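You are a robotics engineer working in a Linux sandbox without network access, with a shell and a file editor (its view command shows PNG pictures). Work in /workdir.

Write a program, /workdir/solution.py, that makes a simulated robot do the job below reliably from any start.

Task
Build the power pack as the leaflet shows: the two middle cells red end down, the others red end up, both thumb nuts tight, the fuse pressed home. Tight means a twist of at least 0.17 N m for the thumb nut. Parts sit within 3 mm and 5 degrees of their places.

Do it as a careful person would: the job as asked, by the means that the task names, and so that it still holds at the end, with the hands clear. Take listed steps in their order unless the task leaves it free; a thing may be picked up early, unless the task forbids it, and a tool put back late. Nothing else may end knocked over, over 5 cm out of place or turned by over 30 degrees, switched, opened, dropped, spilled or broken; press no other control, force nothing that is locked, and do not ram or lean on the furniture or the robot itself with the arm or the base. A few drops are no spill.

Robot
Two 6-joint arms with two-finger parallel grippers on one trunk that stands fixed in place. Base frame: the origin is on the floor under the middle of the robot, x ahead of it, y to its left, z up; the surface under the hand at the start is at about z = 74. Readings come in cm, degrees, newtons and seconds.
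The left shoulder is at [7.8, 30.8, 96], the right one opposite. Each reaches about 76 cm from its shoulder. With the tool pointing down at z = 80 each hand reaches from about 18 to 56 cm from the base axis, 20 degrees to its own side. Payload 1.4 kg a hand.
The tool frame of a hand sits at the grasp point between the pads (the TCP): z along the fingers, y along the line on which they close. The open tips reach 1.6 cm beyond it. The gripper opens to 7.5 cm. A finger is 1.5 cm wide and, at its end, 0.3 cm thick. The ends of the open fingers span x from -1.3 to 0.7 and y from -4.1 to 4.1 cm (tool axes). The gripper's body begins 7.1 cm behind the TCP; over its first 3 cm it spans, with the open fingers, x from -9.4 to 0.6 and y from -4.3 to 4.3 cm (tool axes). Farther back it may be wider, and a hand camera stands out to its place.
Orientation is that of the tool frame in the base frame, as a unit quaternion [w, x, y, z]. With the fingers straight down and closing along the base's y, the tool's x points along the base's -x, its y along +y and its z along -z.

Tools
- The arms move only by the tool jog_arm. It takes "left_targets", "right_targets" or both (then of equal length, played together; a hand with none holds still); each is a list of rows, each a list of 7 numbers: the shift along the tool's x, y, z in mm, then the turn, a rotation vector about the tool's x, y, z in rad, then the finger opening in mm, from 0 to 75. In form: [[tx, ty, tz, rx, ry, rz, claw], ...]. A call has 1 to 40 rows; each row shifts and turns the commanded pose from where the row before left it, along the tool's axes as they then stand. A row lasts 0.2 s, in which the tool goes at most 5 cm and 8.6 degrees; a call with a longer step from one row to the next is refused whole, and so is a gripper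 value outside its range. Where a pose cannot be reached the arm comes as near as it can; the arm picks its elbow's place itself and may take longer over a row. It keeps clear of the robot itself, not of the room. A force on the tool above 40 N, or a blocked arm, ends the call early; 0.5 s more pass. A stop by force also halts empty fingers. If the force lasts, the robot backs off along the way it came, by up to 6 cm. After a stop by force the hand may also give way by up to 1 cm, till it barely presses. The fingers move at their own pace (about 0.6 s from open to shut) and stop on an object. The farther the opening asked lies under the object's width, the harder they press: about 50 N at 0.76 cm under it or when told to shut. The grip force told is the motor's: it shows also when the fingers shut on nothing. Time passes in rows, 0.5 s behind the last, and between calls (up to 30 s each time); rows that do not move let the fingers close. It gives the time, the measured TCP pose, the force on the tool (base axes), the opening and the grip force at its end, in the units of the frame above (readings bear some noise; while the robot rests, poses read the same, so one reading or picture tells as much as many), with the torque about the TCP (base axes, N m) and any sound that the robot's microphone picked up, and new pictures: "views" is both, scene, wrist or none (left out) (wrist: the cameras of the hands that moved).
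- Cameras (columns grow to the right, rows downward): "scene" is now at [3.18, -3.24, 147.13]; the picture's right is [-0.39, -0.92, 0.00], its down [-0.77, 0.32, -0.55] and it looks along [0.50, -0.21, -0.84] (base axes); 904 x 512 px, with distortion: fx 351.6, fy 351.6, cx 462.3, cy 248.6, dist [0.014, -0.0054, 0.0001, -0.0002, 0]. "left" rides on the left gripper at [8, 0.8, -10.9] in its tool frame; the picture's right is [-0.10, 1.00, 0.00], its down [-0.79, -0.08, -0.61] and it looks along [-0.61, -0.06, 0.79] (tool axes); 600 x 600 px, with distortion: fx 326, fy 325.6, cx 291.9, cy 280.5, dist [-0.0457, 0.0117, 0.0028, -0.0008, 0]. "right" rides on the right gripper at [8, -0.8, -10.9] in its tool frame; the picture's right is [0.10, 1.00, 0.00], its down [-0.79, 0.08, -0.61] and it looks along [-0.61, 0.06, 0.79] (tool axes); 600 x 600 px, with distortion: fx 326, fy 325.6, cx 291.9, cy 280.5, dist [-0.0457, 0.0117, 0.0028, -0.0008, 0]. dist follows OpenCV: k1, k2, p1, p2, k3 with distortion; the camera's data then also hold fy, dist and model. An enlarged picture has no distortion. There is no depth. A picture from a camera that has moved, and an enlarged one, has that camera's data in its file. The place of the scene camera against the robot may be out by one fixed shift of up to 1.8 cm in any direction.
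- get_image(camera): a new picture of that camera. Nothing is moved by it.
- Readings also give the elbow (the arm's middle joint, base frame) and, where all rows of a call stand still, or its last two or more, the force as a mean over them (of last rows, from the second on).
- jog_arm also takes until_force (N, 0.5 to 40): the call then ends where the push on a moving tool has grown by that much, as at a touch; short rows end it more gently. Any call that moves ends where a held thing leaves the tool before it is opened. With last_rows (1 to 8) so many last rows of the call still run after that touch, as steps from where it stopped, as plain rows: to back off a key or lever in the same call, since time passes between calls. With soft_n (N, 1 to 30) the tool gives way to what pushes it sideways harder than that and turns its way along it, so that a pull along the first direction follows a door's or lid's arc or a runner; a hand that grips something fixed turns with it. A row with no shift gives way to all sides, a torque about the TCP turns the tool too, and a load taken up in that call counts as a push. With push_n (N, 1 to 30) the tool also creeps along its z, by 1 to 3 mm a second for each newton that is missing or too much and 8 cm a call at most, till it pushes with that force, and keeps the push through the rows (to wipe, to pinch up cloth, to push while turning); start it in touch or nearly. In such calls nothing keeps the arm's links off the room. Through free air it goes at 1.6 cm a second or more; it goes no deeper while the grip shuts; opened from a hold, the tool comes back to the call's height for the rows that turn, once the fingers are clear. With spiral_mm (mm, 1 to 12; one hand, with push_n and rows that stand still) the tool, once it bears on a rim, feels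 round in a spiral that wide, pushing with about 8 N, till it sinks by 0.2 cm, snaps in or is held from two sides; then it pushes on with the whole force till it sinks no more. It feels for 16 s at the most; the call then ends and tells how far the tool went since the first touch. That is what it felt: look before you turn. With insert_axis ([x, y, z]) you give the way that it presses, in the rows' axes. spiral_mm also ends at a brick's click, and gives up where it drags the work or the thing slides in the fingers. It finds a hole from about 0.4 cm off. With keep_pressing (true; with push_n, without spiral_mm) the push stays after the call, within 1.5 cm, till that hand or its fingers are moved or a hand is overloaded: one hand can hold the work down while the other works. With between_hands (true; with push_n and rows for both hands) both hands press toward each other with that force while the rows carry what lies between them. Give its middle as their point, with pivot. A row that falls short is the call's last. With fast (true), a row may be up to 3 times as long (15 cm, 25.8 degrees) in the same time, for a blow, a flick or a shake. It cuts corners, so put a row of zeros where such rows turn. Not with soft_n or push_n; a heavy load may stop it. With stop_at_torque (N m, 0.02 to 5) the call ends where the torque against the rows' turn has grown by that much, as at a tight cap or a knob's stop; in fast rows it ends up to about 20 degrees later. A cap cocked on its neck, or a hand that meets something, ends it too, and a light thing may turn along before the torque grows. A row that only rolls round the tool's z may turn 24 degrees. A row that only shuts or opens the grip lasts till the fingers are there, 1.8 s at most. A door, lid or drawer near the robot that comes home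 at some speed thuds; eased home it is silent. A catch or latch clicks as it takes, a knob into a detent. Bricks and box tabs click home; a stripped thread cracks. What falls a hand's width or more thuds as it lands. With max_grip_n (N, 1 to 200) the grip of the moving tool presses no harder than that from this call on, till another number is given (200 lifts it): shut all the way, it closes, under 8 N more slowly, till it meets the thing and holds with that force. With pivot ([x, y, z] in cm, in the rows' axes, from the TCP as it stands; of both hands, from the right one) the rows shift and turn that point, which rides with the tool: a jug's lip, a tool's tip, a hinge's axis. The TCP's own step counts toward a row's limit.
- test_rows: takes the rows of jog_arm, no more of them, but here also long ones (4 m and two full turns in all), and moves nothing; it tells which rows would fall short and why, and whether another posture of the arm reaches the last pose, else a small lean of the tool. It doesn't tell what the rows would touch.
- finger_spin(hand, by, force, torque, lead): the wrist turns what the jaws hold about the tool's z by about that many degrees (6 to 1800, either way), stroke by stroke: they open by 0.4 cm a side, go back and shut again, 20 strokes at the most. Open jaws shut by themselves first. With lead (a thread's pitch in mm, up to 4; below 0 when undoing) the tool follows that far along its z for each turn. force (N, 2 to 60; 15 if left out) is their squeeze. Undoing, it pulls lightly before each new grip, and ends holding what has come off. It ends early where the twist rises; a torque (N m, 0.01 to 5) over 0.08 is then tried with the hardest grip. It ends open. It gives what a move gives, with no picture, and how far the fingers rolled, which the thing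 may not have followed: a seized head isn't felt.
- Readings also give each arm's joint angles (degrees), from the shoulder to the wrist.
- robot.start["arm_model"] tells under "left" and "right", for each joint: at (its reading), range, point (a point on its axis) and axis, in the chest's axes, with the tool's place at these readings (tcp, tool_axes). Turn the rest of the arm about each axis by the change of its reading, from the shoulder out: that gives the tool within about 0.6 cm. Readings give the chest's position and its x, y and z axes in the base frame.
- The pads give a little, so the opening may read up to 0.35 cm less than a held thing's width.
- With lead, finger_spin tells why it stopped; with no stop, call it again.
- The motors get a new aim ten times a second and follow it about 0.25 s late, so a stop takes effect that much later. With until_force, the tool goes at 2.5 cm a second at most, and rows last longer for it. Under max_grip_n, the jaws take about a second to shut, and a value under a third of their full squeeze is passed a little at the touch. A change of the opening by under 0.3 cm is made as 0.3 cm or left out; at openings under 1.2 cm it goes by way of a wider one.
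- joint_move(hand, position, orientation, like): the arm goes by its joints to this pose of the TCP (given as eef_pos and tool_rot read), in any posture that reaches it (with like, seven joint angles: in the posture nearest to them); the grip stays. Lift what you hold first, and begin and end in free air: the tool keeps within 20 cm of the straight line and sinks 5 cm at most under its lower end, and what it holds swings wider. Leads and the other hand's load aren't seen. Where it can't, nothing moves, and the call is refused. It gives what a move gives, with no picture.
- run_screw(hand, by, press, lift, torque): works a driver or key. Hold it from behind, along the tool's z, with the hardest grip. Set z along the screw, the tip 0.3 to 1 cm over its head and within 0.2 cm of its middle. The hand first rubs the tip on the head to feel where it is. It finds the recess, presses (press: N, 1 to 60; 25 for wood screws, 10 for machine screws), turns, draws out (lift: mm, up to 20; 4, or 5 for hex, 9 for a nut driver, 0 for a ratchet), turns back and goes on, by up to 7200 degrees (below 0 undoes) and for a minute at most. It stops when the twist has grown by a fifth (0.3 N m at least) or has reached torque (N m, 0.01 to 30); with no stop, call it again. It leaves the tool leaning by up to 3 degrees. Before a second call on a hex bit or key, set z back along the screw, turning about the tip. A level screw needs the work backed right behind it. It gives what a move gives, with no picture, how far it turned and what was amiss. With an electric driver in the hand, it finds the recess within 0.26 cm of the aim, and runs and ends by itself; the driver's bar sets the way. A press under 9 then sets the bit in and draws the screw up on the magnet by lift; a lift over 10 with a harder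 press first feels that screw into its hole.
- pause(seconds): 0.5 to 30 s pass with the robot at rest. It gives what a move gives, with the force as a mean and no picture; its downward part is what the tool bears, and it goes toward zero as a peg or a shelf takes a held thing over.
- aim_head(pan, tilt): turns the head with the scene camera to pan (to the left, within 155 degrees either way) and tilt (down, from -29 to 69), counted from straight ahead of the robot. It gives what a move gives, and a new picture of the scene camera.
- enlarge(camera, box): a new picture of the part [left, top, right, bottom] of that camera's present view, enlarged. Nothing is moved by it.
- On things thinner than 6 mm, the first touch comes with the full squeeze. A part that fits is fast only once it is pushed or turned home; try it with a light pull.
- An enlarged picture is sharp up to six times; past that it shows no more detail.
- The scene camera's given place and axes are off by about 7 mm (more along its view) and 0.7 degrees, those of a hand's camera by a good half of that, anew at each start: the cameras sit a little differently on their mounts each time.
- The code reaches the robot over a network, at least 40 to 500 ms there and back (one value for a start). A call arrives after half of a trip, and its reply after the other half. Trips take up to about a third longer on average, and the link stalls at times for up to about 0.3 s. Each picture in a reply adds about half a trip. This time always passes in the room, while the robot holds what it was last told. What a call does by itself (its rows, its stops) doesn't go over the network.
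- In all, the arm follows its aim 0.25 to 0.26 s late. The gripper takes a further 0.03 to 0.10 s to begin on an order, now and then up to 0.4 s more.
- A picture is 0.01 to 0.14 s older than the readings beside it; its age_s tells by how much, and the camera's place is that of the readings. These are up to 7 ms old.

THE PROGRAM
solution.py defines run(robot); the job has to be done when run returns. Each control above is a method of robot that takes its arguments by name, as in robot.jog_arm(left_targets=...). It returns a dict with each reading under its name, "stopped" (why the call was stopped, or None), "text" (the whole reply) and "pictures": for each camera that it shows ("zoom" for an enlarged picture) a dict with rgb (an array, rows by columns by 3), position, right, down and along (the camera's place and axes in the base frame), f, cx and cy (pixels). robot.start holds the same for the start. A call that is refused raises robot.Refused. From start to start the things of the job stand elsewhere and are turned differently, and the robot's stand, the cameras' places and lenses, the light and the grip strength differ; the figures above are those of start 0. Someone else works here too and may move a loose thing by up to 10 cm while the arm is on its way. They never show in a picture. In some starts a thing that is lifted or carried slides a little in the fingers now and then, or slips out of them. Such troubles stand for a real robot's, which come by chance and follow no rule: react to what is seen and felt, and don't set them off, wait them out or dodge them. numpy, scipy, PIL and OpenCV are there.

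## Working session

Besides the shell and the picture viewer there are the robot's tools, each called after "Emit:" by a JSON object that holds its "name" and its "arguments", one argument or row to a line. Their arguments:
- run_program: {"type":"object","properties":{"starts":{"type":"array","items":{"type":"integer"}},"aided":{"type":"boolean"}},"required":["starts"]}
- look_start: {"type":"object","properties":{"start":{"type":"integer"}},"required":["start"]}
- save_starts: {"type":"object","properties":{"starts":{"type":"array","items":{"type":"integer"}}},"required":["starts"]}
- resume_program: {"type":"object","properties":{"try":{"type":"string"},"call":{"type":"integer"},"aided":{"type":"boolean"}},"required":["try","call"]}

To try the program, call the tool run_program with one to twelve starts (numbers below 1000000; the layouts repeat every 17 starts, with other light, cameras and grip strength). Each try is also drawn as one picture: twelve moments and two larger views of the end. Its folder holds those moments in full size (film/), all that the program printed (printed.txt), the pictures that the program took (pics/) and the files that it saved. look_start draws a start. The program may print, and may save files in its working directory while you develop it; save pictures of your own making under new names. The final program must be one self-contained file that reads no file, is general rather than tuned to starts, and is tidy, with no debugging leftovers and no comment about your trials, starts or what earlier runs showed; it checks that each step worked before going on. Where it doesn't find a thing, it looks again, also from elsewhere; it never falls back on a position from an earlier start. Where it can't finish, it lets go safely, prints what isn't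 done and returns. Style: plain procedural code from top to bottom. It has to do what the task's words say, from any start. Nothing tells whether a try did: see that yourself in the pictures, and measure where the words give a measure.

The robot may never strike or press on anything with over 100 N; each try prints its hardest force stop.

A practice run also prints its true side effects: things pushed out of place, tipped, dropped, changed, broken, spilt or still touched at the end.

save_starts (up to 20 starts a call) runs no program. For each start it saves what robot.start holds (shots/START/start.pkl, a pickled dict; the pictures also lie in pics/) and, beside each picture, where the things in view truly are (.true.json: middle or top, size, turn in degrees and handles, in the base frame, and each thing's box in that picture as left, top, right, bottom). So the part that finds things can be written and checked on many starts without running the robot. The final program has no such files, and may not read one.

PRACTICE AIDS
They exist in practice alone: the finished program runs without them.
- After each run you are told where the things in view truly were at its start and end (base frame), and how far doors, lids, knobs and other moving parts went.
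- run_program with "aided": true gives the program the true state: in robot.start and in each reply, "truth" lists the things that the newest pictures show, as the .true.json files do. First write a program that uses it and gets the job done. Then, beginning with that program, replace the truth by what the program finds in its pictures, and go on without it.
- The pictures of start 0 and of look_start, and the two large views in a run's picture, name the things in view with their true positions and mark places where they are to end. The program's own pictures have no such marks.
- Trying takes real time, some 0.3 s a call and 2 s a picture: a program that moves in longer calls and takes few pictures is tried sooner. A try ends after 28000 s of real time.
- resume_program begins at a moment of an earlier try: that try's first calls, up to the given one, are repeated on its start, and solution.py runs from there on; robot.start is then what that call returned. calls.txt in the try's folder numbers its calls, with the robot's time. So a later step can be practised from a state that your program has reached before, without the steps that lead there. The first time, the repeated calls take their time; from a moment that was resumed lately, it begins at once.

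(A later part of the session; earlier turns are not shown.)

```bash
cd /workdir/dev; ./build.sh; (OMP_NUM_THREADS=1 python3 dry.py 0-7 > dry_a.txt 2>&1 &) ; (OMP_NUM_THREADS=1 python3 dry.py 8-16 > dry_b.txt 2>&1 &); cat src/a_math.py src/b_vision.py src/c_models.py
```

```text
2540 /workdir/solution.py
import contextlib
import functools
import itertools

import numpy as np
import cv2
from scipy.optimize import least_squares
from scipy.spatial import ConvexHull
from scipy.spatial.transform import Rotation

UP = np.array([0.0, 0.0, 1.0])
TABLE = 74.0


# ----------------------------------------------------------------------------- poses (cm, degrees)

def rot(v):
    return cv2.Rodrigues(np.array(v, float).reshape(3, 1))[0]


def rotvec(R):
    return Rotation.from_matrix(R).as_rotvec()


def rx(degrees):
    c, s = np.cos(np.radians(degrees)), np.sin(np.radians(degrees))
    return np.array([[1, 0, 0], [0, c, -s], [0, s, c]])


def ry(degrees):
    c, s = np.cos(np.radians(degrees)), np.sin(np.radians(degrees))
    return np.array([[c, 0, s], [0, 1, 0], [-s, 0, c]])


def rz(degrees):
    c, s = np.cos(np.radians(degrees)), np.sin(np.radians(degrees))
    return np.array([[c, -s, 0], [s, c, 0], [0, 0, 1]])


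def pose(R=None, p=(0, 0, 0)):
    T = np.eye(4)
    if R is not None:
        T[:3, :3] = R
    T[:3, 3] = p
    return T


def inv(T):
    return pose(T[:3, :3].T, -T[:3, :3].T @ T[:3, 3])


def rigid(T):
    """A pose freed of rounding errors."""
    return pose(rot(rotvec(T[:3, :3])), T[:3, 3])


def move_points(T, points):
    return np.asarray(points, float) @ T[:3, :3].T + T[:3, 3]


def lifted(T, height, up=UP):
    return pose(p=height * up) @ T


def unit(v):
    return v / np.maximum(np.linalg.norm(v, axis=-1, keepdims=True), 1e-9)


# ----------------------------------------------------------------------------- shapes

def outline_box(hx, hy, r=0.0, at=(0, 0)):
    """Corners of a rectangle with rounded corners, counter-clockwise."""
    points = []
    for k, (sx, sy) in enumerate(((1, 1), (-1, 1), (-1, -1), (1, -1))):
        for a in np.linspace(0, np.pi / 2, 5 if r else 1) + k * np.pi / 2:
            points.append((at[0] + sx * (hx - r) + r * np.cos(a), at[1] + sy * (hy - r) + r * np.sin(a)))
    return np.array(points)


def outline_disc(r, at=(0, 0), n=28, phase=0.0):
    a = phase + np.arange(n) * 2 * np.pi / n
    return np.c_[np.cos(a), np.sin(a)] * r * (1.004 if n > 12 else 1) + at


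def prism(outline, z0, z1, colour, holes=(), bevel=0.0, step=0.2):
    """An upright convex solid with round through holes: its planes and sample points on its edges."""
    side = np.roll(outline, -1, 0) - outline
    length = np.linalg.norm(side, axis=1)
    along = np.c_[side / length[:, None], np.zeros(len(side))]
    normal = np.c_[along[:, 1], -along[:, 0], along[:, 2]]
    planes = np.r_[np.c_[normal, (normal[:, :2] * outline).sum(1)], [(0, 0, 1, z1), (0, 0, -1, -z0)]]
    edges = []
    for k in range(len(outline)):
        n = max(1, round(length[k] / step))
        for t in (np.arange(n) + 0.5) / n:
            for z, cap in ((z0, -UP), (z1, UP)):
                point = np.r_[outline[k] + t * side[k], z] - bevel * (normal[k] + cap)
                edges.append(np.r_[point, along[k], normal[k], cap, bevel])
        n = round((z1 - z0) / step)
        for t in (np.arange(n) + 0.5) / max(n, 1):
            edges.append(np.r_[outline[k], z0 + t * (z1 - z0), UP, normal[k], normal[k - 1], 0])
    for x, y, r in holes:
        for a in np.arange(0, 2 * np.pi, 2 * np.pi / max(12, round(2 * np.pi * r / step))):
            out = np.array([np.cos(a), np.sin(a), 0])
            edges.append(np.r_[np.r_[x, y, z1] + r * out, np.cross(UP, out), UP, -UP - 1e-3 * out, 0])
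    middle = np.r_[outline.mean(0), (z0 + z1) / 2]
    corners = np.r_[np.c_[outline, np.full(len(outline), z0)], np.c_[outline, np.full(len(outline), z1)]]
    return dict(planes=planes, edges=np.array(edges), colour=colour, holes=holes, z=(z0, z1), frame=np.eye(4),
                corners=corners, middle=middle, radius=np.linalg.norm(corners - middle, axis=1).max())


def hull(corners, colour="none", step=0.6):
    """A convex solid by its corners. Without a colour it only hides things and takes up room."""
    corners = np.array(corners, float)
    mesh = ConvexHull(corners)
    edges = []
    for face, others in enumerate(mesh.neighbors):
        for k, other in enumerate(others):
            n1, n2 = mesh.equations[[face, other], :3]
            a, b = corners[sorted(np.delete(mesh.simplices[face], k))]
            n = round(np.linalg.norm(b - a) / step) if face < other and n1 @ n2 < 0.9999 else 0
            edges += [np.r_[a + (b - a) * (i + 0.5) / n, unit(b - a), n1, n2, 0] for i in range(n)]
    planes = np.unique(mesh.equations.round(6), axis=0) * (1, 1, 1, -1)
    middle = corners.mean(0)
    return dict(planes=planes, edges=np.reshape(edges, (-1, 13)), colour=colour, holes=(), frame=np.eye(4),
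                corners=corners, middle=middle, radius=np.linalg.norm(corners - middle, axis=1).max())


def placed(shape, T):
    return [dict(s, frame=T @ s["frame"]) for s in shape]


def cast(shape, rays):
    """For unit rays from the origin: the distance to the first solid that each meets, and its index."""
    near, which = np.full(len(rays), np.inf), np.full(len(rays), -1)
    for k, s in enumerate(shape):
        back = inv(s["frame"])
        eye, d = back[:3, 3], rays @ back[:3, :3].T
        to = s["middle"] - eye
        ids = np.flatnonzero(to @ to - (d @ to) ** 2 < s["radius"] ** 2)
        if not len(ids):
            continue
        d = d[ids]
        slope = d @ s["planes"][:, :3].T
        t = (s["planes"][:, 3] - s["planes"][:, :3] @ eye) / np.where(abs(slope) < 1e-9, 1e-9, slope)
        t_in, t_out = np.where(slope < 0, t, -np.inf).max(1), np.where(slope >= 0, t, np.inf).min(1)
        hit = (t_in < t_out) & (t_in > 0)
        for x, y, r in s["holes"]:
            a, b = (eye[:2] + d[:, :2] * u[:, None] - (x, y) for u in (t_in, t_out))
            inside = np.hypot(*a.T) < r
            hit &= ~(inside & (np.hypot(*b.T) < r))
            t_in = np.where(inside, t_out - 1e-3, t_in)
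        hit &= t_in < near[ids]
        near[ids[hit]], which[ids[hit]] = t_in[hit], k
    return near, which


def contour(shape, T, others=()):
    """The visible outline of a shape at pose T in the camera's frame, among other solids in that frame.

    Gives points and outward directions in the shape's frame, and the colour on either side."""
    own = placed(shape, T)
    points, outward, owner = [], [], []
    for k, s in enumerate(own):
        e, R = s["edges"], s["frame"][:3, :3]
        if not len(e) or s["colour"] == "none":
            continue
        p = move_points(s["frame"], e[:, :3])
        n1, n2 = e[:, 6:9] @ R.T, e[:, 9:12] @ R.T
        keep = (n1 * p).sum(1) * (n2 * p).sum(1) < 0
        out = unit(np.cross(e[keep, 3:6] @ R.T, p[keep]))
        out *= np.sign((out * (n1 + n2)[keep]).sum(1))[:, None]
        points.append(p[keep] + out * e[keep, 12:13])
        outward.append(out)
        owner.append(np.full(keep.sum(), k))
    p, out, owner = np.concatenate(points), np.concatenate(outward), np.concatenate(owner)
    scene = own + list(others)
    colours = np.array([COLOURS.index(s["colour"]) for s in scene] + [0])
    depth = np.linalg.norm(p, axis=1)
    _, inner = cast(scene, unit(p - 0.05 * out))
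    beyond, outer = cast(scene, unit(p + 0.1 * out))
    keep = (inner == owner) & (beyond > depth - 0.3) & (p[:, 2] > 1)
    rim = outer == owner
    keep &= np.where(rim, colours[owner] != COLOURS.index("black"), colours[outer] != colours[owner])
    return move_points(inv(T), p[keep]), out[keep] @ T[:3, :3], colours[owner][keep], colours[outer][keep]


# ----------------------------------------------------------------------------- pictures

HUES = {"red": (2, 15, 0.26), "orange": (33, 15, 0.2), "brass": (62, 24, 0.12), "green": (148, 35, 0.11),
        "blue": (-122, 35, 0.12), "wood": (46, 22, 0.08), "copper": (45, 20, 0.1)}
COLOURS = ["none", "black", "white", "grey", *HUES]
AKIN = {"orange": ("copper",), "brass": ("copper", "wood")}


def tint(rgb):
    """Red less green and green less blue, whatever the brightness."""
    return -np.diff(rgb, axis=-1) / (rgb.sum(-1, keepdims=True) + 20)


def likeness(rgb):
    """How much each pixel looks like each of COLOURS, from 0 to 1. Greys are told apart by contrast alone."""
    total, (u, v) = rgb.sum(-1) + 20, np.moveaxis(tint(rgb), -1, 0)
    strength, hue = np.hypot(u, v), np.degrees(np.arctan2(v, u))
    plain = np.clip((0.2 - strength) / 0.1, 0, 1)
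    maps = [np.ones_like(total), np.clip((330 - total) / 120, 0, 1) * np.maximum(plain, total < 90), plain, plain]
    for name in COLOURS[4:]:
        middle, width, full = HUES[name]
        off = abs((hue - middle + 180) % 360 - 180)
        maps.append(np.clip(2 - off / width * 1.3, 0, 1) * np.clip(1.5 * strength / full - 0.5, 0, 1))
    brass = COLOURS.index("brass")
    maps[brass] = np.maximum(maps[brass], np.clip((rgb[..., :2].min(-1) - 215) / 25, 0, 1))
    return np.stack(maps, -1).astype(np.float32)


def project(picture, p):
    return p[..., :2] / np.maximum(p[..., 2:], 0.1) * picture["f"] + (picture["cx"], picture["cy"])


def sample(image, uv):
    """Bilinear samples of an image at an array of pixel places of shape (rows, columns, 2)."""
    return cv2.remap(image, uv.astype(np.float32), None, cv2.INTER_LINEAR, borderMode=cv2.BORDER_REPLICATE)


def step_match(inside, outside, colour, behind):
    """How well pairs of colours across an edge agree with the expected ones, from 0 to 1."""
    a, b = likeness(inside), likeness(outside)
    pick = lambda maps, c: np.take_along_axis(maps, np.broadcast_to(c[..., None], maps.shape[:-1] + (1,)), -1)[..., 0]
    brighter = np.log((inside.sum(-1) + 20) / (outside.sum(-1) + 20))
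    change = np.linalg.norm(inside - outside, axis=-1) / (inside.sum(-1) + outside.sum(-1) + 40)
    hue_step = np.maximum(1.3 * (1 - pick(b, colour)), np.linalg.norm(tint(inside) - tint(outside), axis=-1) / 0.07 - 0.6)
    contrast = np.select([colour == 1, colour == 2, (colour == 3) | (colour == behind)],
                         [-brighter / 0.45, brighter / 0.18, change / 0.06], hue_step)
    contrast = np.where((colour <= 3) & (behind > 3), np.maximum(contrast, pick(b, behind) - pick(a, behind)), contrast)
    return pick(a, colour) * np.clip(contrast, 0, 1) * np.where(behind > 3, 0.4 + 0.6 * pick(b, behind), 1)


def edge_candidates(picture, uv, normal, colour, behind, reach):
    """Along each normal: the offsets in pixels of the three steps that fit best, and their merits."""
    gap = picture["gap"]
    s = np.arange(-reach - gap - 1, reach + gap + 2)
    profile = sample(picture["image"], uv[:, None] + s[None, :, None] * normal[:, None])
    slope = np.linalg.norm(profile[:, 2:] - profile[:, :-2], axis=-1)[:, gap - 1:len(s) - gap - 1]
    before, here, after = slope[:, :-2], slope[:, 1:-1], slope[:, 2:]
    inside, outside = profile[:, 1:-2 * gap - 1], profile[:, 2 * gap + 1:-1]
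    merit = step_match(inside, outside, colour[:, None], behind[:, None])
    merit *= (here >= before) & (here > after)
    merit *= np.clip(here / (0.25 * np.linalg.norm(inside - outside, axis=-1) + 4), 0, 1) ** 2
    offset = s[gap + 1:-gap - 1] + 0.5 * (after - before) / np.maximum(2 * here - before - after, 1e-3)
    best = np.argsort(-merit, 1)[:, :3]
    return np.take_along_axis(offset, best, 1), np.take_along_axis(merit, best, 1)


def in_picture(picture, uv, margin=3):
    h, w = picture["image"].shape[:2]
    return (uv[..., 0] > margin) & (uv[..., 1] > margin) & (uv[..., 0] < w - margin) & (uv[..., 1] < h - margin)


def nudge(T, d):
    return T @ pose(rot(d[3:]), d[:3])


def difference(A, B):
    """The nudge that takes A to B."""
    D = inv(A) @ B
    return np.r_[D[:3, 3], rotvec(D[:3, :3])]


def refine(picture, shape, T, prior, spread, others=(), reach=0.5):
    """Fits a shape's pose in the camera's frame to the edges in a picture.

    The pose is expected at prior, give or take spread (cm and degrees, in the shape's own axes).
    Gives the pose, the share of the outline that was found, and the number of outline points."""
    stiffness = np.diag(1 / np.r_[spread[:3], np.radians(spread[3:])] ** 2)
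    scale = picture["f"] / np.linalg.norm(T[:3, 3])
    fine = max(0.8, 0.025 * scale)
    for span in (max(reach * scale, 4), max(0.4 * reach * scale, 4), 3 * fine + 1):
        points, out, colour, behind = contour(shape, T, others)
        p = move_points(T, points)
        uv = project(picture, p)
        keep = in_picture(picture, uv)
        if keep.sum() < 12:
            return T, 0.0, int(keep.sum())
        points, uv = points[keep], uv[keep]
        normal = unit(project(picture, p[keep] + 0.01 * out[keep] @ T[:3, :3].T) - uv)
        offset, merit = edge_candidates(picture, uv, normal, colour[keep], behind[keep], int(np.ceil(span)))
        for sigma in np.geomspace(max(span / 2, fine), max(span / 6, fine), 6):
            p = move_points(T, points)
            miss = offset - ((project(picture, p) - uv) * normal).sum(1)[:, None]
            weight = merit * np.exp(-0.5 * (miss / sigma) ** 2)
            found = weight.max(1)
            weight /= weight.sum(1, keepdims=True) + 0.15
            g = picture["f"] / p[:, 2:] * np.c_[normal, -(normal * p[:, :2]).sum(1) / p[:, 2]] @ T[:3, :3]
            J = np.c_[g, np.cross(points, g)]
            trust = 0.5 / sigma ** 2
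            H = trust * J.T @ (J * weight.sum(1)[:, None]) + stiffness
            T = nudge(T, np.linalg.solve(H, trust * J.T @ (weight * miss).sum(1) + stiffness @ difference(T, prior)))
    return T, float(np.minimum(found / 0.5, 1).mean()), len(points)


def search(picture, shape, starts, shifts, others=(), slack=0.2, keep=3):
    """Slides a shape's outline over a picture. starts are poses and shifts are vectors, in the camera's frame.

    Gives the best few poses that differ from each other, each with its score."""
    blur = 0.35 * slack * picture["f"] / np.linalg.norm(starts[0][:3, 3])
    image = cv2.GaussianBlur(picture["image"], (0, 0), max(blur, 0.5))
    results = []
    for T in starts:
        points, out, colour, behind = contour(shape, T, [s for s in others if s["colour"] != "none"])
        if len(points) < 12:
            continue
        ids = np.linspace(0, len(points) - 1, min(len(points), 110)).astype(int)
        p, out = move_points(T, points[ids]), out[ids] @ T[:3, :3].T
        inner, outer = (project(picture, shifts[:, None] + p + side * slack * out) for side in (-1, 1))
        match = step_match(sample(image, inner), sample(image, outer), colour[ids][None], behind[ids][None])
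        seen = in_picture(picture, inner)
        if "covered" in picture:
            seen &= sample(picture["covered"], inner) < 0.5
        score = (match * seen).sum(1) / np.maximum(seen.sum(1), 0.6 * len(ids))
        results += [(float(score[k]), pose(p=shifts[k]) @ T) for k in np.argsort(-score)[:keep * 4]]
    best = []
    for score, T in sorted(results, key=lambda r: -r[0]):
        apart = [difference(T, B) for _, B in best]
        if len(best) < keep and all(np.linalg.norm(d[:3]) > 4 * slack or np.linalg.norm(d[3:]) > 0.3 for d in apart):
            best.append((score, T))
    return best


def camera_frame(picture):
    return rigid(pose(np.array([picture["right"], picture["down"], picture["along"]]).T, picture["position"]))


def prepare(picture):
    """Readies a picture without distortion for fitting."""
    rgb = picture["rgb"].astype(np.float32)
    small = rgb[::6, ::6].reshape(-1, 3)
    grey = small[(np.ptp(small, axis=1) < 0.25 * small.max(1)) & (small.min(1) > 60) & (small.max(1) < 235)]
    cast_of = np.median(grey / grey.mean(1, keepdims=True), 0) if len(grey) > 200 else np.ones(3)
    return dict(image=cv2.GaussianBlur(rgb / cast_of.astype(np.float32), (0, 0), 0.8), gap=3,
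                frame=camera_frame(picture), f=picture["f"], cx=picture["cx"], cy=picture["cy"])


# ----------------------------------------------------------------------------- the parts
# Each part's frame sits in the middle of its underside, with z up and x along the pack.

COLUMN, ROW, POST = 2.7, 1.7, 5.61
SOCKETS = [(i * COLUMN, j * ROW) for i in (0, -1, 1) for j in (1, -1)]
POSTS = [(-POST, 0), (POST, 0)]


def decal(outline, z, colour, step=0.2):
    return prism(outline, z, z + 0.01, colour, step=step)


def white_plate(outline, height, holes):
    """Only the top of a white plate stands out from the table; its sides are in shade."""
    return [prism(outline, 0, height - 0.02, "none", holes), prism(outline, height - 0.02, height, "white", holes)]


BASE = [prism(outline_box(8.13, 4.42), 0, 1.1, "none"), decal(outline_box(8.115, 4.405), 1.11, "white", 0.3),
        prism(outline_box(4.29, 3.08, 0.37), 1.12, 2.6, "black", [(x, y, 1.0) for x, y in SOCKETS]),
        prism(outline_box(0.77, 1.27, 0.15, (7.41, 0)), 1.12, 2.31, "brass", bevel=0.12)]
BASE += [decal(outline_disc(0.62, at), 1.2, "white") for at in SOCKETS]
BASE += [prism(outline_disc(0.647, at, 6, np.pi / 6), 1.12, 6.25, "brass") for at in POSTS]
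BASE += [prism(outline_disc(0.3, at, 16), 6.25, 9.87, "grey", bevel=0.08) for at in POSTS]
BASE += [decal(outline_box(*arm, at=(x, -3.8)), 1.12, "red") for x in (-COLUMN, COLUMN)
         for arm in ((0.415, 0.108), (0.108, 0.415))]
CELL = [prism(outline_disc(0.92), 0, 5.25, "green", bevel=0.05),
        prism(outline_disc(0.92), 5.25, 6.5, "red", bevel=0.05),
        decal(outline_disc(0.415), 6.5, "grey"), decal(outline_disc(0.73), -0.01, "grey")]
FRAME = white_plate(outline_box(6.61, 2.985, 0.42), 0.8, [(*at, 0.965) for at in SOCKETS] + [(*at, 0.345) for at in POSTS])
FRAME += [prism(outline_box(6.61, 2.985, 0.42), -0.02, 0, "white", [(*at, 1.14) for at in SOCKETS] + [(*at, 0.345) for at in POSTS])]
WIDE = [prism(outline_box(2.6, 2.95, 0.5), 0, 1.2, "blue", bevel=0.03), decal(outline_box(2.01, 2.26), 1.2, "copper")]
NARROW = [prism(outline_box(1.25, 2.95, 0.5), 0, 1.2, "red", bevel=0.03), decal(outline_box(0.66, 2.26), 1.2, "copper")]
BOARD = [prism(outline_box(6.59, 2.485), 1.3, 1.6, "green", [(x, y, 0.378) for x, y in POSTS]),
         prism(outline_box(1.69, 0.585), 1.6, 2.87, "black"),
         prism(outline_box(1.085, 0.435, at=(-2.51, -1.85)), 1.6, 2.39, "white")]
BOARD += [prism(outline_box(0.4, 0.45, at=(x, 1.66)), 1.6, 1.82, "black") for x in (-0.6, 0.6, 1.8, 3.0)]
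BOARD += [prism(outline_disc(0.6, at, 8), 0, 1.3, "none", [(*at, 0.378)]) for at in POSTS]
NUT = [prism(outline_disc(1.211), 0.43, 1.39, "brass", [(0, 0, 0.34)], step=0.15)]
NUT += placed([prism(outline_disc(0.68, n=16), -0.43, 0, "brass", [(0, 0, 0.34)], step=0.15)], pose(rx(180)))
FUSE = [prism(outline_box(1.44, 0.45, 0.1), 1.19, 3.3, "orange", bevel=0.08, step=0.15)]
FUSE += [prism(outline_box(0.41, 0.03, at=(x, 0)), 0, 1.19, "grey", step=0.15) for x in (-0.83, 0.83)]
HOLDER = white_plate(outline_box(6.6, 4.6, 0.5), 1.6, [(x, y, 1.0) for x in (-4.6, 0, 4.6) for y in (-2.7, 2.7)])
REST = [prism(outline_box(8.75, 3.5), 0, 0.5, "wood", step=0.4),
        prism(outline_box(0.48, 3.2, at=(-6.6, 0)), 0.5, 1.6, "wood", step=0.4),
        prism(outline_box(0.48, 3.2, at=(1.4, 0)), 0.5, 1.6, "wood", step=0.4),
        prism(outline_box(0.9, 1.8, at=(6.85, 0)), 0.5, 2.1, "wood", step=0.4)]
LEAFLET = placed([prism(outline_box(15.1, 21.1, at=(15.1, 0)), -0.1, 0, "white", step=0.8)], pose(ry(-60)))
LEAFLET += [hull([(x, y, z) for x, z in ((0.4, 0), (15.5, 26), (24, 26), (24, 0)) for y in (-21, 21)], step=1.5)]


# ----------------------------------------------------------------------------- the hand

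TIP = 1.5
FINGER = [(TIP, -0.45, 0.65, 0.27), (-1.2, -2.7, 0.68, 0.72), (-4.2, -5.3, 0.7, 2.1), (-7.1, -8.8, 0.7, 2.1)]


def block(xs, ys, zs):
    return hull([(x, y, z) for x in xs for y in ys for z in zs])


def fingers(opening, pad=0.0):
    """The fingers in the tool's frame, grown by pad."""
    return [hull([(x, side * (opening / 2 + y), z + pad * (z > 0)) for z, x0, x1, thick in levels
                  for x in (x0 - pad, x1 + pad) for y in (-pad, thick + pad)])
            for side in (-1, 1) for levels in zip(FINGER, FINGER[1:])]


def fingertips():
    """The faces that make the outline of the wide open fingers, as the hand's camera sees it."""
    solids = []
    for side in (-1, 1):
        inner = ((0.65, 1.4), (-0.41, 1.4), (-1.61, 0.1), (-4.23, -3.9), (0.65, -3.9))
        solids.append(hull([(x, side * y, z) for x, z in inner for y in (3.765, 3.785)], "black", 0.08))
        for edge in (((1.4, 0.25), (-0.94, 0.67), (-3.9, 0.67)), ((0.06, 0.1), (-3.9, 1.88))):
            solids.append(hull([(x, side * (3.765 + y), z) for z, thick in edge for y in (0.01, thick)
                                for x in (0.62, 0.64)], "black", 0.08))
    return [dict(s, edges=s["edges"][s["edges"][:, 2] > -2.9]) for s in solids]


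PALM = [block((-9.8, 1.2), (-5.2, 5.2), (-6.2, -10.2))]
WRIST = [block((6.3, 10), (-2.7, 2.7), (-9.2, -13.4)), block((-1, 8), (-1.5, 1.5), (-10, -14)),
         block((-8.4, -0.4), (-4, 4), (-10, -17)), block((-9.9, 1.1), (-5.5, 5.5), (-14, -28))]
ROBOT_PLATE = [block((-10, 17), (-48, 48), (81.5, 86.5))]
```

```bash
cd /workdir/dev; cat src/d_kin.py src/e_arm.py src/f_calib.py
```

```text
# ----------------------------------------------------------------------------- the arms' geometry
# Joint angles are counted as on the right arm, with the wrist's sideways joint from its middle.
# The true angles are the readings plus OFFSET, which is found by calibration.

SIDE = {"left": 1, "right": -1}
OTHER = {"left": "right", "right": "left"}
LOW = np.array([-120, -60, 28, -86, -84, -115.0])
HIGH = np.array([120, 112, 171, 86, 84, 115.0])
OFFSET = {hand: np.zeros(6) for hand in SIDE}
AXES = (2, 1, 1, 1, 0, 2)


def link_frames(hand, q):
    """The frames of the six joints and of the tool."""
    steps = [pose(rz(q[0]), (6, 30 * SIDE[hand], 96)), pose(ry(q[1]), (2, 0, 0)), pose(ry(q[2]), (0, 0, 26.4)),
             pose(ry(q[3]), (-6, 0, 24.5)), pose(rx(q[4]), (0, 0, 7.4)), pose(rz(q[5])), pose(p=(4.4, 0, 16.625))]
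    frames = [steps[0]]
    for step in steps[1:]:
        frames.append(frames[-1] @ step)
    return frames


def forward(hand, q):
    return link_frames(hand, q)[-1]


def jacobian(hand, q):
    """The tool's shift (cm) and turn (degrees) in base axes for a degree of each joint."""
    frames = link_frames(hand, q)
    axes = np.array([F[:3, a] for F, a in zip(frames, AXES)])
    arms = frames[-1][:3, 3] - np.array([F[:3, 3] for F in frames[:6]])
    return np.r_[np.radians(np.cross(axes, arms).T), axes.T]


def inverse(hand, T):
    """The joint angles for a tool pose, or None where it is too far."""
    wrist = T[:3, 3] - T[:3, :3] @ (4.4, 0, 16.625) - (6, 30 * SIDE[hand], 96)
    q1 = np.degrees(np.arctan2(wrist[1], wrist[0]))
    M = rz(-q1) @ T[:3, :3]
    pitch = np.degrees(np.arctan2(M[0, 2], M[2, 2])) % 360
    q5 = np.degrees(np.arcsin(np.clip(-M[1, 2], -1, 1)))
    N = (ry(pitch) @ rx(q5)).T @ M
    out = np.hypot(wrist[0], wrist[1]) - 2 - 7.4 * np.sin(np.radians(pitch))
    up = wrist[2] - 7.4 * np.cos(np.radians(pitch))
    forearm = np.hypot(24.5, 6)
    c = (out ** 2 + up ** 2 - 26.4 ** 2 - forearm ** 2) / (2 * 26.4 * forearm)
    if abs(c) > 1:
        return None
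    bend = np.arccos(c)
    q2 = np.degrees(np.arctan2(out, up) - np.arctan2(forearm * np.sin(bend), 26.4 + forearm * c))
    q3 = np.degrees(bend + np.arctan2(6, 24.5))
    return np.array([q1, q2, q3, pitch - q2 - q3, q5, np.degrees(np.arctan2(N[1, 0], N[0, 0]))])


def room(hand, T):
    """How many degrees the joints keep from their limits at a tool pose; negative where it is out of reach."""
    q = inverse(hand, T)
    return -90.0 if q is None else float(np.minimum(q - OFFSET[hand] - LOW, HIGH + OFFSET[hand] - q).min())


def pointing(yaw, lean=0.0):
    """The tool pointing down with its camera toward -x, its tip leaning away from the camera, then turned by yaw."""
    return rz(yaw) @ ry(180 - lean)


def read_pose(reply, hand):
    w, x, y, z = reply[hand + "_tool_rot"]
    return pose(Rotation.from_quat([x, y, z, w]).as_matrix(), reply[hand + "_eef_pos"])


# ----------------------------------------------------------------------------- driving the arms
# The joints lag behind their aim by a band of friction. Every move leads each joint by that band,
# and ends by taking the lead away, so that the arm does not creep on.

BAND = np.array([0.35, 0.72, 0.72, 0.62, 0.68, 0.62])
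LAG = np.array([0.05, 0.1, 0.08, 0.17, 0.17, 0.17])
STIFFNESS = np.array([1.4, 1.4, 1.4, 0.175, 0.175, 0.12])
ROW_TIME = 0.2


class Trouble(Exception):
    """A step did not go as planned."""


def need(fact, trouble):
    if not fact:
        raise Trouble(trouble)


def make_arm(robot, hand):
    """An arm's state: its true joint angles q, its aim in the readings' terms, how far it sags, and what it holds."""
    read, lens = inverse(hand, read_pose(robot.start, hand)), robot.start["pictures"][hand]
    mount = inv(read_pose(robot.start, hand)) @ camera_frame(lens)
    return dict(robot=robot, hand=hand, q=read, aim=read, offset=OFFSET[hand], band=BAND.copy(), sag=np.zeros(6),
                lens=lens, mount=mount, given_mount=mount, claw=7.5, claw_told=7.5, width=robot.start[hand + "_grip_width"], held=None)


def tool(arm):
    return forward(arm["hand"], arm["q"])


def take_reply(arm, reply):
    read = inverse(arm["hand"], read_pose(reply, arm["hand"]))
    if read is None:
        read = np.array(reply[arm["hand"] + "_joint angles"])[[0, 1, 3, 4, 5, 6]] - (0, 0, 0, 0, 90, 0)
        read[[0, 4, 5]] *= -SIDE[arm["hand"]]
    arm.update(q=read + arm["offset"], width=reply[arm["hand"] + "_grip_width"], reply=reply)
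    arm["snap_heard"] = arm.get("snap_heard") or "snap" in reply["text"]


def send(arm, aims, **options):
    """Sends a series of joint aims as rows, after one for the fingers if they are to move. Gives why the arm stopped early, or None."""
    hand, rows, ends, last = arm["hand"], [], [], arm["aim"]
    stride = 3 if options.get("fast") else 1
    for aim in [last] * (arm["claw"] != arm["claw_told"]) + list(aims):
        d = difference(forward(hand, last), forward(hand, aim))
        n = int(max(np.linalg.norm(d[:3]) / 4.8, np.degrees(np.linalg.norm(d[3:])) / 8.3) / stride) + 1
        for k in range(n):
            d = difference(*(forward(hand, last + (aim - last) * j / n) for j in (k, k + 1)))
            rows.append([*(10 * d[:3]).tolist(), *d[3:].tolist(), 10 * float(arm["claw"])])
        ends += between(last, aim, n)
        last = aim
    for first in range(0, len(rows), 40):
        arm.update(aim=ends[first:first + 40][-1], claw_told=arm["claw"])
        reply = arm["robot"].jog_arm(**{hand + "_targets": rows[first:first + 40]}, views="none", **options)
        take_reply(arm, reply)
        stopped = reply["stopped"] or ("it fell short" if "out of reach" in reply["text"] else None)
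        if stopped:
            take_reply(arm, arm["robot"].pause(seconds=0.8))
            arm["aim"] = arm["q"] - arm["offset"] - arm["sag"]
            return stopped
    return None


def drive(arm, path, wait=2, free=True, press=0.0, **options):
    """Follows joint angles, one set to a row, bearing straight down with press newtons.

    In free air, the miss at the end is learnt from."""
    path = np.r_[[arm["q"]], path]
    load = -press * np.degrees(jacobian(arm["hand"], path[-1])[2]) / 100 / STIFFNESS
    speed = np.gradient(np.r_[path, path[-1:]], axis=0)[:-1] / ROW_TIME
    speed[[0, -1]] = 0
    way, run, aims = np.zeros(6), np.zeros(6), []
    for k, q in enumerate(path):
        step = path[min(k + 1, len(path) - 1)] - path[max(k - 1, 0)]
        turned = (abs(step) > 0.04) & (np.sign(step) != way)
        way = np.where(turned, np.sign(step), way)
        run = np.where(turned, 0, run) + abs(q - path[max(k - 1, 0)])
        band = arm["band"] + (0, 0.95 * max(np.sin(np.radians(q[1])), 0), 0, 0, 0, 0)
        aims.append(q + way * band + LAG * speed[k])
    stopped = send(arm, np.array(aims + aims[-1:] * wait + [path[-1]]) + load - arm["offset"] - arm["sag"], **options)
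    if free and not stopped:
        lost = arm["q"] - path[-1]
        arm["aim"] = arm["aim"] + np.where(abs(lost) > 4, lost, 0)
        miss = np.where(run > 0.7, arm["q"] - path[-1], 0).clip(-0.8, 0.8)
        arm["sag"] = np.clip(arm["sag"] + 0.6 * miss, -3, 3)
        arm["band"] = np.clip(arm["band"] - 0.1 * way * miss, 0.6 * BAND, 1.6 * BAND)
    need(not has_lost(arm) and "left the tool" not in str(stopped), "something has slipped out of the %s hand" % arm["hand"])
    return stopped


def has_lost(arm):
    """Whether the fingers have shut further than what they were holding would let them."""
    return arm["held"] and arm["width"] < max(arm["grip"]["width"] - 0.7, 0.35)


def renew_aim(arm):
    """Makes the place where an arm stands its aim. Rows only tell changes, so the aim as reckoned here may drift."""
    hand, reply = arm["hand"], arm["reply"]
    with contextlib.suppress(arm["robot"].Refused):
        arm["reply"] = arm["robot"].joint_move(hand=hand, position=list(reply[hand + "_eef_pos"]),
                                               orientation=list(reply[hand + "_tool_rot"]), like=list(reply[hand + "_joint angles"]))
        arm.update(aim=arm["q"] - arm["offset"], sag=np.zeros(6))
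        take_reply(arm, arm["reply"])


def between(a, b, n=None):
    """Joint angles on the way from a to b, without a."""
    n = n or int(abs(b - a).max() / 3) + 1
    return [a + (b - a) * k / n for k in range(1, n + 1)]


def straight(hand, A, B):
    """Joint angles along a straight line between two tool poses, or None where it leaves the arm's reach."""
    d = difference(A, B)
    n = int(max(np.linalg.norm(d[:3]), np.degrees(np.linalg.norm(d[3:])) / 3)) + 1
    path = [inverse(hand, nudge(A, d * k / n)) for k in range(1, n + 1)]
    return None if any(q is None for q in path) else path


def paced(arm, path, speed):
    """One set of joint angles to a row along a path, easing in and out of speed (cm/s)."""
    path = np.r_[[arm["q"]], path]
    poses = [forward(arm["hand"], q) for q in path]
    steps = np.array([difference(A, B) for A, B in zip(poses, poses[1:])])
    rows = np.max([np.linalg.norm(steps[:, :3], axis=1) / (speed * ROW_TIME),
                   np.degrees(np.linalg.norm(steps[:, 3:], axis=1)) / min(7.2, 0.7 * speed),
                   abs(np.diff(path, axis=0)).max(1) / 9], axis=0)
    done = np.r_[0, np.cumsum(rows + 1e-6)]
    n = int(done[-1] + 2.6)
    pace = np.minimum(1, np.minimum(np.arange(n) + 1.2, np.arange(n)[::-1] + 0.7) / 2.2)
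    return np.array([np.interp(np.cumsum(pace) / pace.sum() * done[-1], done, joint) for joint in path.T]).T


def set_fingers(arm, opening):
    arm["claw"] = float(np.clip(opening, 0, 7.5))
    send(arm, [arm["aim"]])


def steering(arm, goal):
    """The changes of the turret, shoulder, wrist and roll that take the held part to the place and heading of goal.

    Also gives the part's shift for a degree of each joint."""
    T, J, used = tool(arm) @ arm["hold"], jacobian(arm["hand"], arm["q"]), [0, 1, 3, 5]
    shift = J[:3] + np.cross(np.radians(J[3:].T), T[:3, 3] - tool(arm)[:3, 3]).T
    miss = np.r_[goal[:3, 3] - T[:3, 3], np.degrees(rotvec(goal[:3, :3] @ T[:3, :3].T))[2]]
    change = np.zeros(6)
    change[used] = np.linalg.solve(np.r_[shift, J[5:]][:, used], miss)
    return change, shift


def trim(arm, goal, span, within):
    """Sets the joints so that lowering the shoulder alone takes the held part, out to span, to the pose goal.

    Joints stick when they are moved by a little, so those that are off back away and come in afresh.
    Tells whether any had to."""
    change, shift = steering(arm, goal)
    sideways = np.linalg.norm(shift - np.outer(shift[:, 1], shift[2] / shift[2, 1]), axis=0)
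    off = abs(change) * (sideways + (0, 0, 0, 0, 0, np.radians(span))) > within
    if off.any():
        there = arm["q"] + off * change
        away = there + off * (0.9, 0, 0, np.copysign(1.7, shift[2, 3]), 0, 1.4)
        drive(arm, between(arm["q"], away, 2) + [away] + between(away, there, 4))
    return off.any()


def dip(arm, goal, depth):
    """Lowers the shoulder alone, until the held part is by depth below the pose goal."""
    change, shift = steering(arm, goal)
    drive(arm, between(arm["q"], arm["q"] + (0, change[1] - depth / shift[2, 1], 0, 0, 0, 0), 4), free=False)


def hover(arm, T, height):
    """Goes to where the shoulder alone lowers the tool by height to T. The turret has play, so it comes from one side."""
    q = inverse(arm["hand"], T)
    need(q is not None, "a place is out of the %s arm's reach" % arm["hand"])
    q[1] += height / jacobian(arm["hand"], q)[2, 1]
    away = q + (0.9, -1.2, 0, 0, 0, 0)
    drive(arm, [*paced(arm, between(arm["q"], away), 6), *between(away, q, 4)])


# ----------------------------------------------------------------------------- room for the hands

def body_of(solids):
    """Solids gathered for distance tests."""
    points, planes = [], []
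    for s in solids:
        edges = s["edges"][:, :3]
        points.append(move_points(s["frame"], edges[::1 + len(edges) // 110]))
        planes.append(s["planes"] * (1, 1, 1, -1) @ inv(s["frame"]))
    sizes = np.array([len(p) for p in planes])
    return dict(points=np.concatenate(points), planes=np.concatenate(planes), starts=np.cumsum(sizes) - sizes)


def outside(body, points):
    """How far the nearest of the points lies outside a body; a little less than that by its corners."""
    if not len(points):
        return np.inf
    heights = body["planes"][:, :3] @ points.T + body["planes"][:, 3:]
    return float(np.maximum.reduceat(heights, body["starts"]).min())


@functools.lru_cache(200)
def hand_solids(opening):
    return fingers(opening) + PALM + WRIST


@functools.lru_cache(200)
def hand_body(opening):
    return body_of(hand_solids(opening))


def moved(body, T):
    points = move_points(T, body["points"])
    return dict(body, points=points, planes=body["planes"] @ inv(T), low=points.min(0), high=points.max(0))


def gap(body, obstacles, enough=3.0):
    """The room between a body and other bodies, counted no further than enough."""
    for other in obstacles:
        if enough > 0 and (other["low"] < body["high"] + enough).all() and (other["high"] > body["low"] - enough).all():
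            for a, b in ((body, other), (other, body)):
                near = ((b["points"] > a["low"] - enough) & (b["points"] < a["high"] + enough)).all(1)
                enough = min(enough, outside(a, b["points"][near]))
    return enough


# ----------------------------------------------------------------------------- looking with the hands

SIGHT = unit(np.array([-0.42, 0.0, 0.91]))


def corners_of(shape, T):
    return np.concatenate([move_points(T @ s["frame"], s["corners"]) for s in shape])


def grid(reach, step, heights=(0.0,)):
    ticks = np.arange(-round(reach / step), round(reach / step) + 1) * step
    return np.array([(x, y, z) for x in ticks for y in ticks for z in heights if np.hypot(x, y) <= reach + step / 2])


def hand_picture(arm, u, v, half):
    """A square from a hand's camera, enlarged, with the camera's calibrated pose and the fingers that are in the way."""
    size = min(arm["lens"]["rgb"].shape[:2])
    half = int(np.clip(half, size / 8, size / 2))
    u, v = np.clip((u, v), half, size - half).astype(int).tolist()
    reply = arm["robot"].enlarge(camera=arm["hand"], box=[u - half, v - half, u + half, v + half])
    picture = prepare(reply["pictures"]["zoom"])
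    own = placed(hand_outline(round(arm["width"], 1)), inv(arm["mount"]))
    return dict(picture, frame=tool(arm) @ arm["mount"], own=own, covered=coverage(picture, own))


@functools.lru_cache(200)
def hand_outline(opening):
    return fingers(opening + 0.1, 0.1) + PALM


def look(arm, points, margin=1.5):
    """A picture from a hand's camera that takes in these places."""
    lens = arm["lens"]
    seen = move_points(inv(tool(arm) @ arm["mount"]), points)
    uv = np.clip(project(lens, seen), 0, lens["rgb"].shape[0])
    half = np.ptp(uv, axis=0).max() / 2 + margin * lens["f"] / max(seen[:, 2].mean(), 5)
    return hand_picture(arm, *(uv.min(0) + uv.max(0)) / 2, half)


def coverage(picture, solids):
    """Marks the pixels that these solids, given in the camera's frame, cover."""
    mask = np.zeros(picture["image"].shape[:2], np.float32)
    for s in solids:
        corners = move_points(s["frame"], s["corners"])
        corners = corners[corners[:, 2] > 0.5]
        if len(corners) > 2:
            cv2.fillConvexPoly(mask, cv2.convexHull(project(picture, corners).clip(-4000, 4000).astype(np.int32)), 1)
    return mask


def sighting_poses(hand, target, count):
    """Joint angles, as unlike each other as may be, from which a hand's camera sees a target from the robot's side."""
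    options = []
    bearing = np.degrees(np.arctan2(target[1] - 30 * SIDE[hand], target[0] - 6))
    for turn, lean, sway, height in itertools.product(range(-90, 91, 15), (-10, 5, 20, 35), (-15, 0, 15), (17, 21)):
        R = rz(bearing + turn) @ rx(sway) @ pointing(0, lean)
        sight, camera = R @ SIGHT, R @ (8, 0, -10.9)
        distance = (TABLE + height + camera[2] - target[2]) / max(-sight[2], 0.01)
        T = pose(R, target - distance * sight - camera)
        front = move_points(T, hand_body(7.5)["points"])[:, 0].max()
        if distance < 40 and room(hand, T) > 6 and T[0, 3] > 20 and front < target[0] + 5 and T[1, 3] * SIDE[hand] > -18:
            options.append(inverse(hand, T))
    if len(options) <= count:
        return options
    options = np.array(options)
    chosen = [options[np.argmin(np.linalg.norm(options - options.mean(0), axis=1))]]
    while len(chosen) < count:
        apart = np.linalg.norm((options[:, None] - np.array(chosen)) * (1, 1, 1, 1, 1, 0.7), axis=2)
        chosen.append(options[apart.min(1).argmax()])
    return sorted(chosen, key=lambda q: q[5] * SIDE[hand])


def find_fingers(arm, pictures):
    """Sets the camera's place on the hand from the fingers' outline in pictures with different backgrounds."""
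    picture = dict(pictures[0], image=np.percentile([p["image"] for p in pictures], 75, axis=0).astype(np.float32))
    del picture["covered"]
    shape, expected = fingertips(), inv(arm["mount"])
    T = search(picture, shape, [expected], grid(1.0, 0.1, (-1, -0.5, 0, 0.5, 1)), slack=0.12, keep=1)[0][1]
    T, score, _ = refine(picture, shape, T, expected, (0.5, 0.5, 0.5, 0.02, 0.02, 0.02), reach=0.3)
    arm["fingers"] = (T, np.array([0.06, 0.04, 0.1])) if score > 0.6 else (expected, np.full(3, 0.35))


def solve_offsets(arms, sightings, base):
    """Fits the joints' offsets, the cameras' mounts and the base's place to all sightings of the base."""

    def unpack(x):
        fits = {arm["hand"]: (v[:6], inv(nudge(arm["fingers"][0], np.r_[v[6:9], np.radians(v[9:])])))
                for arm, v in zip(arms, x[4:].reshape(-1, 12))}
        return fits, pose(p=x[:3]) @ base @ pose(rz(x[3]))

    def misses(x):
        fits, place = unpack(x)
        out = [x[:4] / (0.7, 0.7, 0.03, 0.4)]
        out += [v / np.r_[[2.5] * 6, arm["fingers"][1], [0.3] * 3] for arm, v in zip(arms, x[4:].reshape(-1, 12))]
        for hand, read, seen in sightings:
            d = difference(forward(hand, read + fits[hand][0]) @ fits[hand][1] @ seen, place)
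            out.append(np.r_[d[:3] / (0.06, 0.06, 0.08), np.degrees(d[3:]) / 0.25])
        return np.concatenate(out)

    result = least_squares(misses, np.zeros(4 + 12 * len(arms)), loss="soft_l1", f_scale=2)
    fits, place = unpack(result.x)
    for arm in arms:
        offset, arm["mount"] = fits[arm["hand"]]
        arm["q"] = arm["q"] - arm["offset"] + offset
        arm["offset"][:] = offset
    return place, float(np.sqrt(np.mean(result.fun[-6 * len(sightings):] ** 2)))


def park_pose(hand):
    return inverse(hand, pose(pointing(0), (22, 45 * SIDE[hand], 100)))


def calibrate(arms, base):
    """Looks at the base from several postures of each arm to learn where the hands and cameras truly are."""
    sightings, expected = [], base
    for arm in arms:
        arm.update(q=arm["q"] - arm["offset"], mount=arm["given_mount"], fingers=(inv(arm["given_mount"]), np.full(3, 0.35)))
        arm["offset"][:] = 0
    for arm in arms:
        lens, pictures, before = arm["lens"], [], len(sightings)
        for q in sighting_poses(arm["hand"], base[:3, 3] + 2 * UP, 5):
            drive(arm, paced(arm, between(arm["q"], q), 20))
            picture = hand_picture(arm, lens["cx"], lens["cy"] - 0.2 * lens["f"], 0.58 * lens["f"])
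            pictures.append(picture)
            view = inv(picture["frame"])
            starts = [view @ expected @ pose(rz(turn)) for turn in (-6, 0, 6)]
            fits = []
            for _, T in search(picture, BASE, starts, grid(5, 0.3, (-2, 0, 2)), slack=0.3, keep=2):
                for reach in (1.0, 0.3):
                    T, score, _ = refine(picture, BASE, T, T, (2, 2, 2, 4, 4, 4), picture["own"], reach)
                fits.append((score, T))
            score, T = max(fits, key=lambda fit: fit[0])
            if score > 0.6:
                sightings.append((arm["hand"], arm["q"] - arm["offset"], T))
                expected, _ = solve_offsets(arms, sightings, base)
        drive(arm, paced(arm, between(arm["q"], park_pose(arm["hand"])), 20))
        need(len(sightings) >= before + 3, "the %s hand's camera does not see the base" % arm["hand"])
        find_fingers(arm, pictures)
    place, misfit = solve_offsets(arms, sightings, base)
    need(misfit < 3.5, "the looks at the base do not agree")
    return place
```

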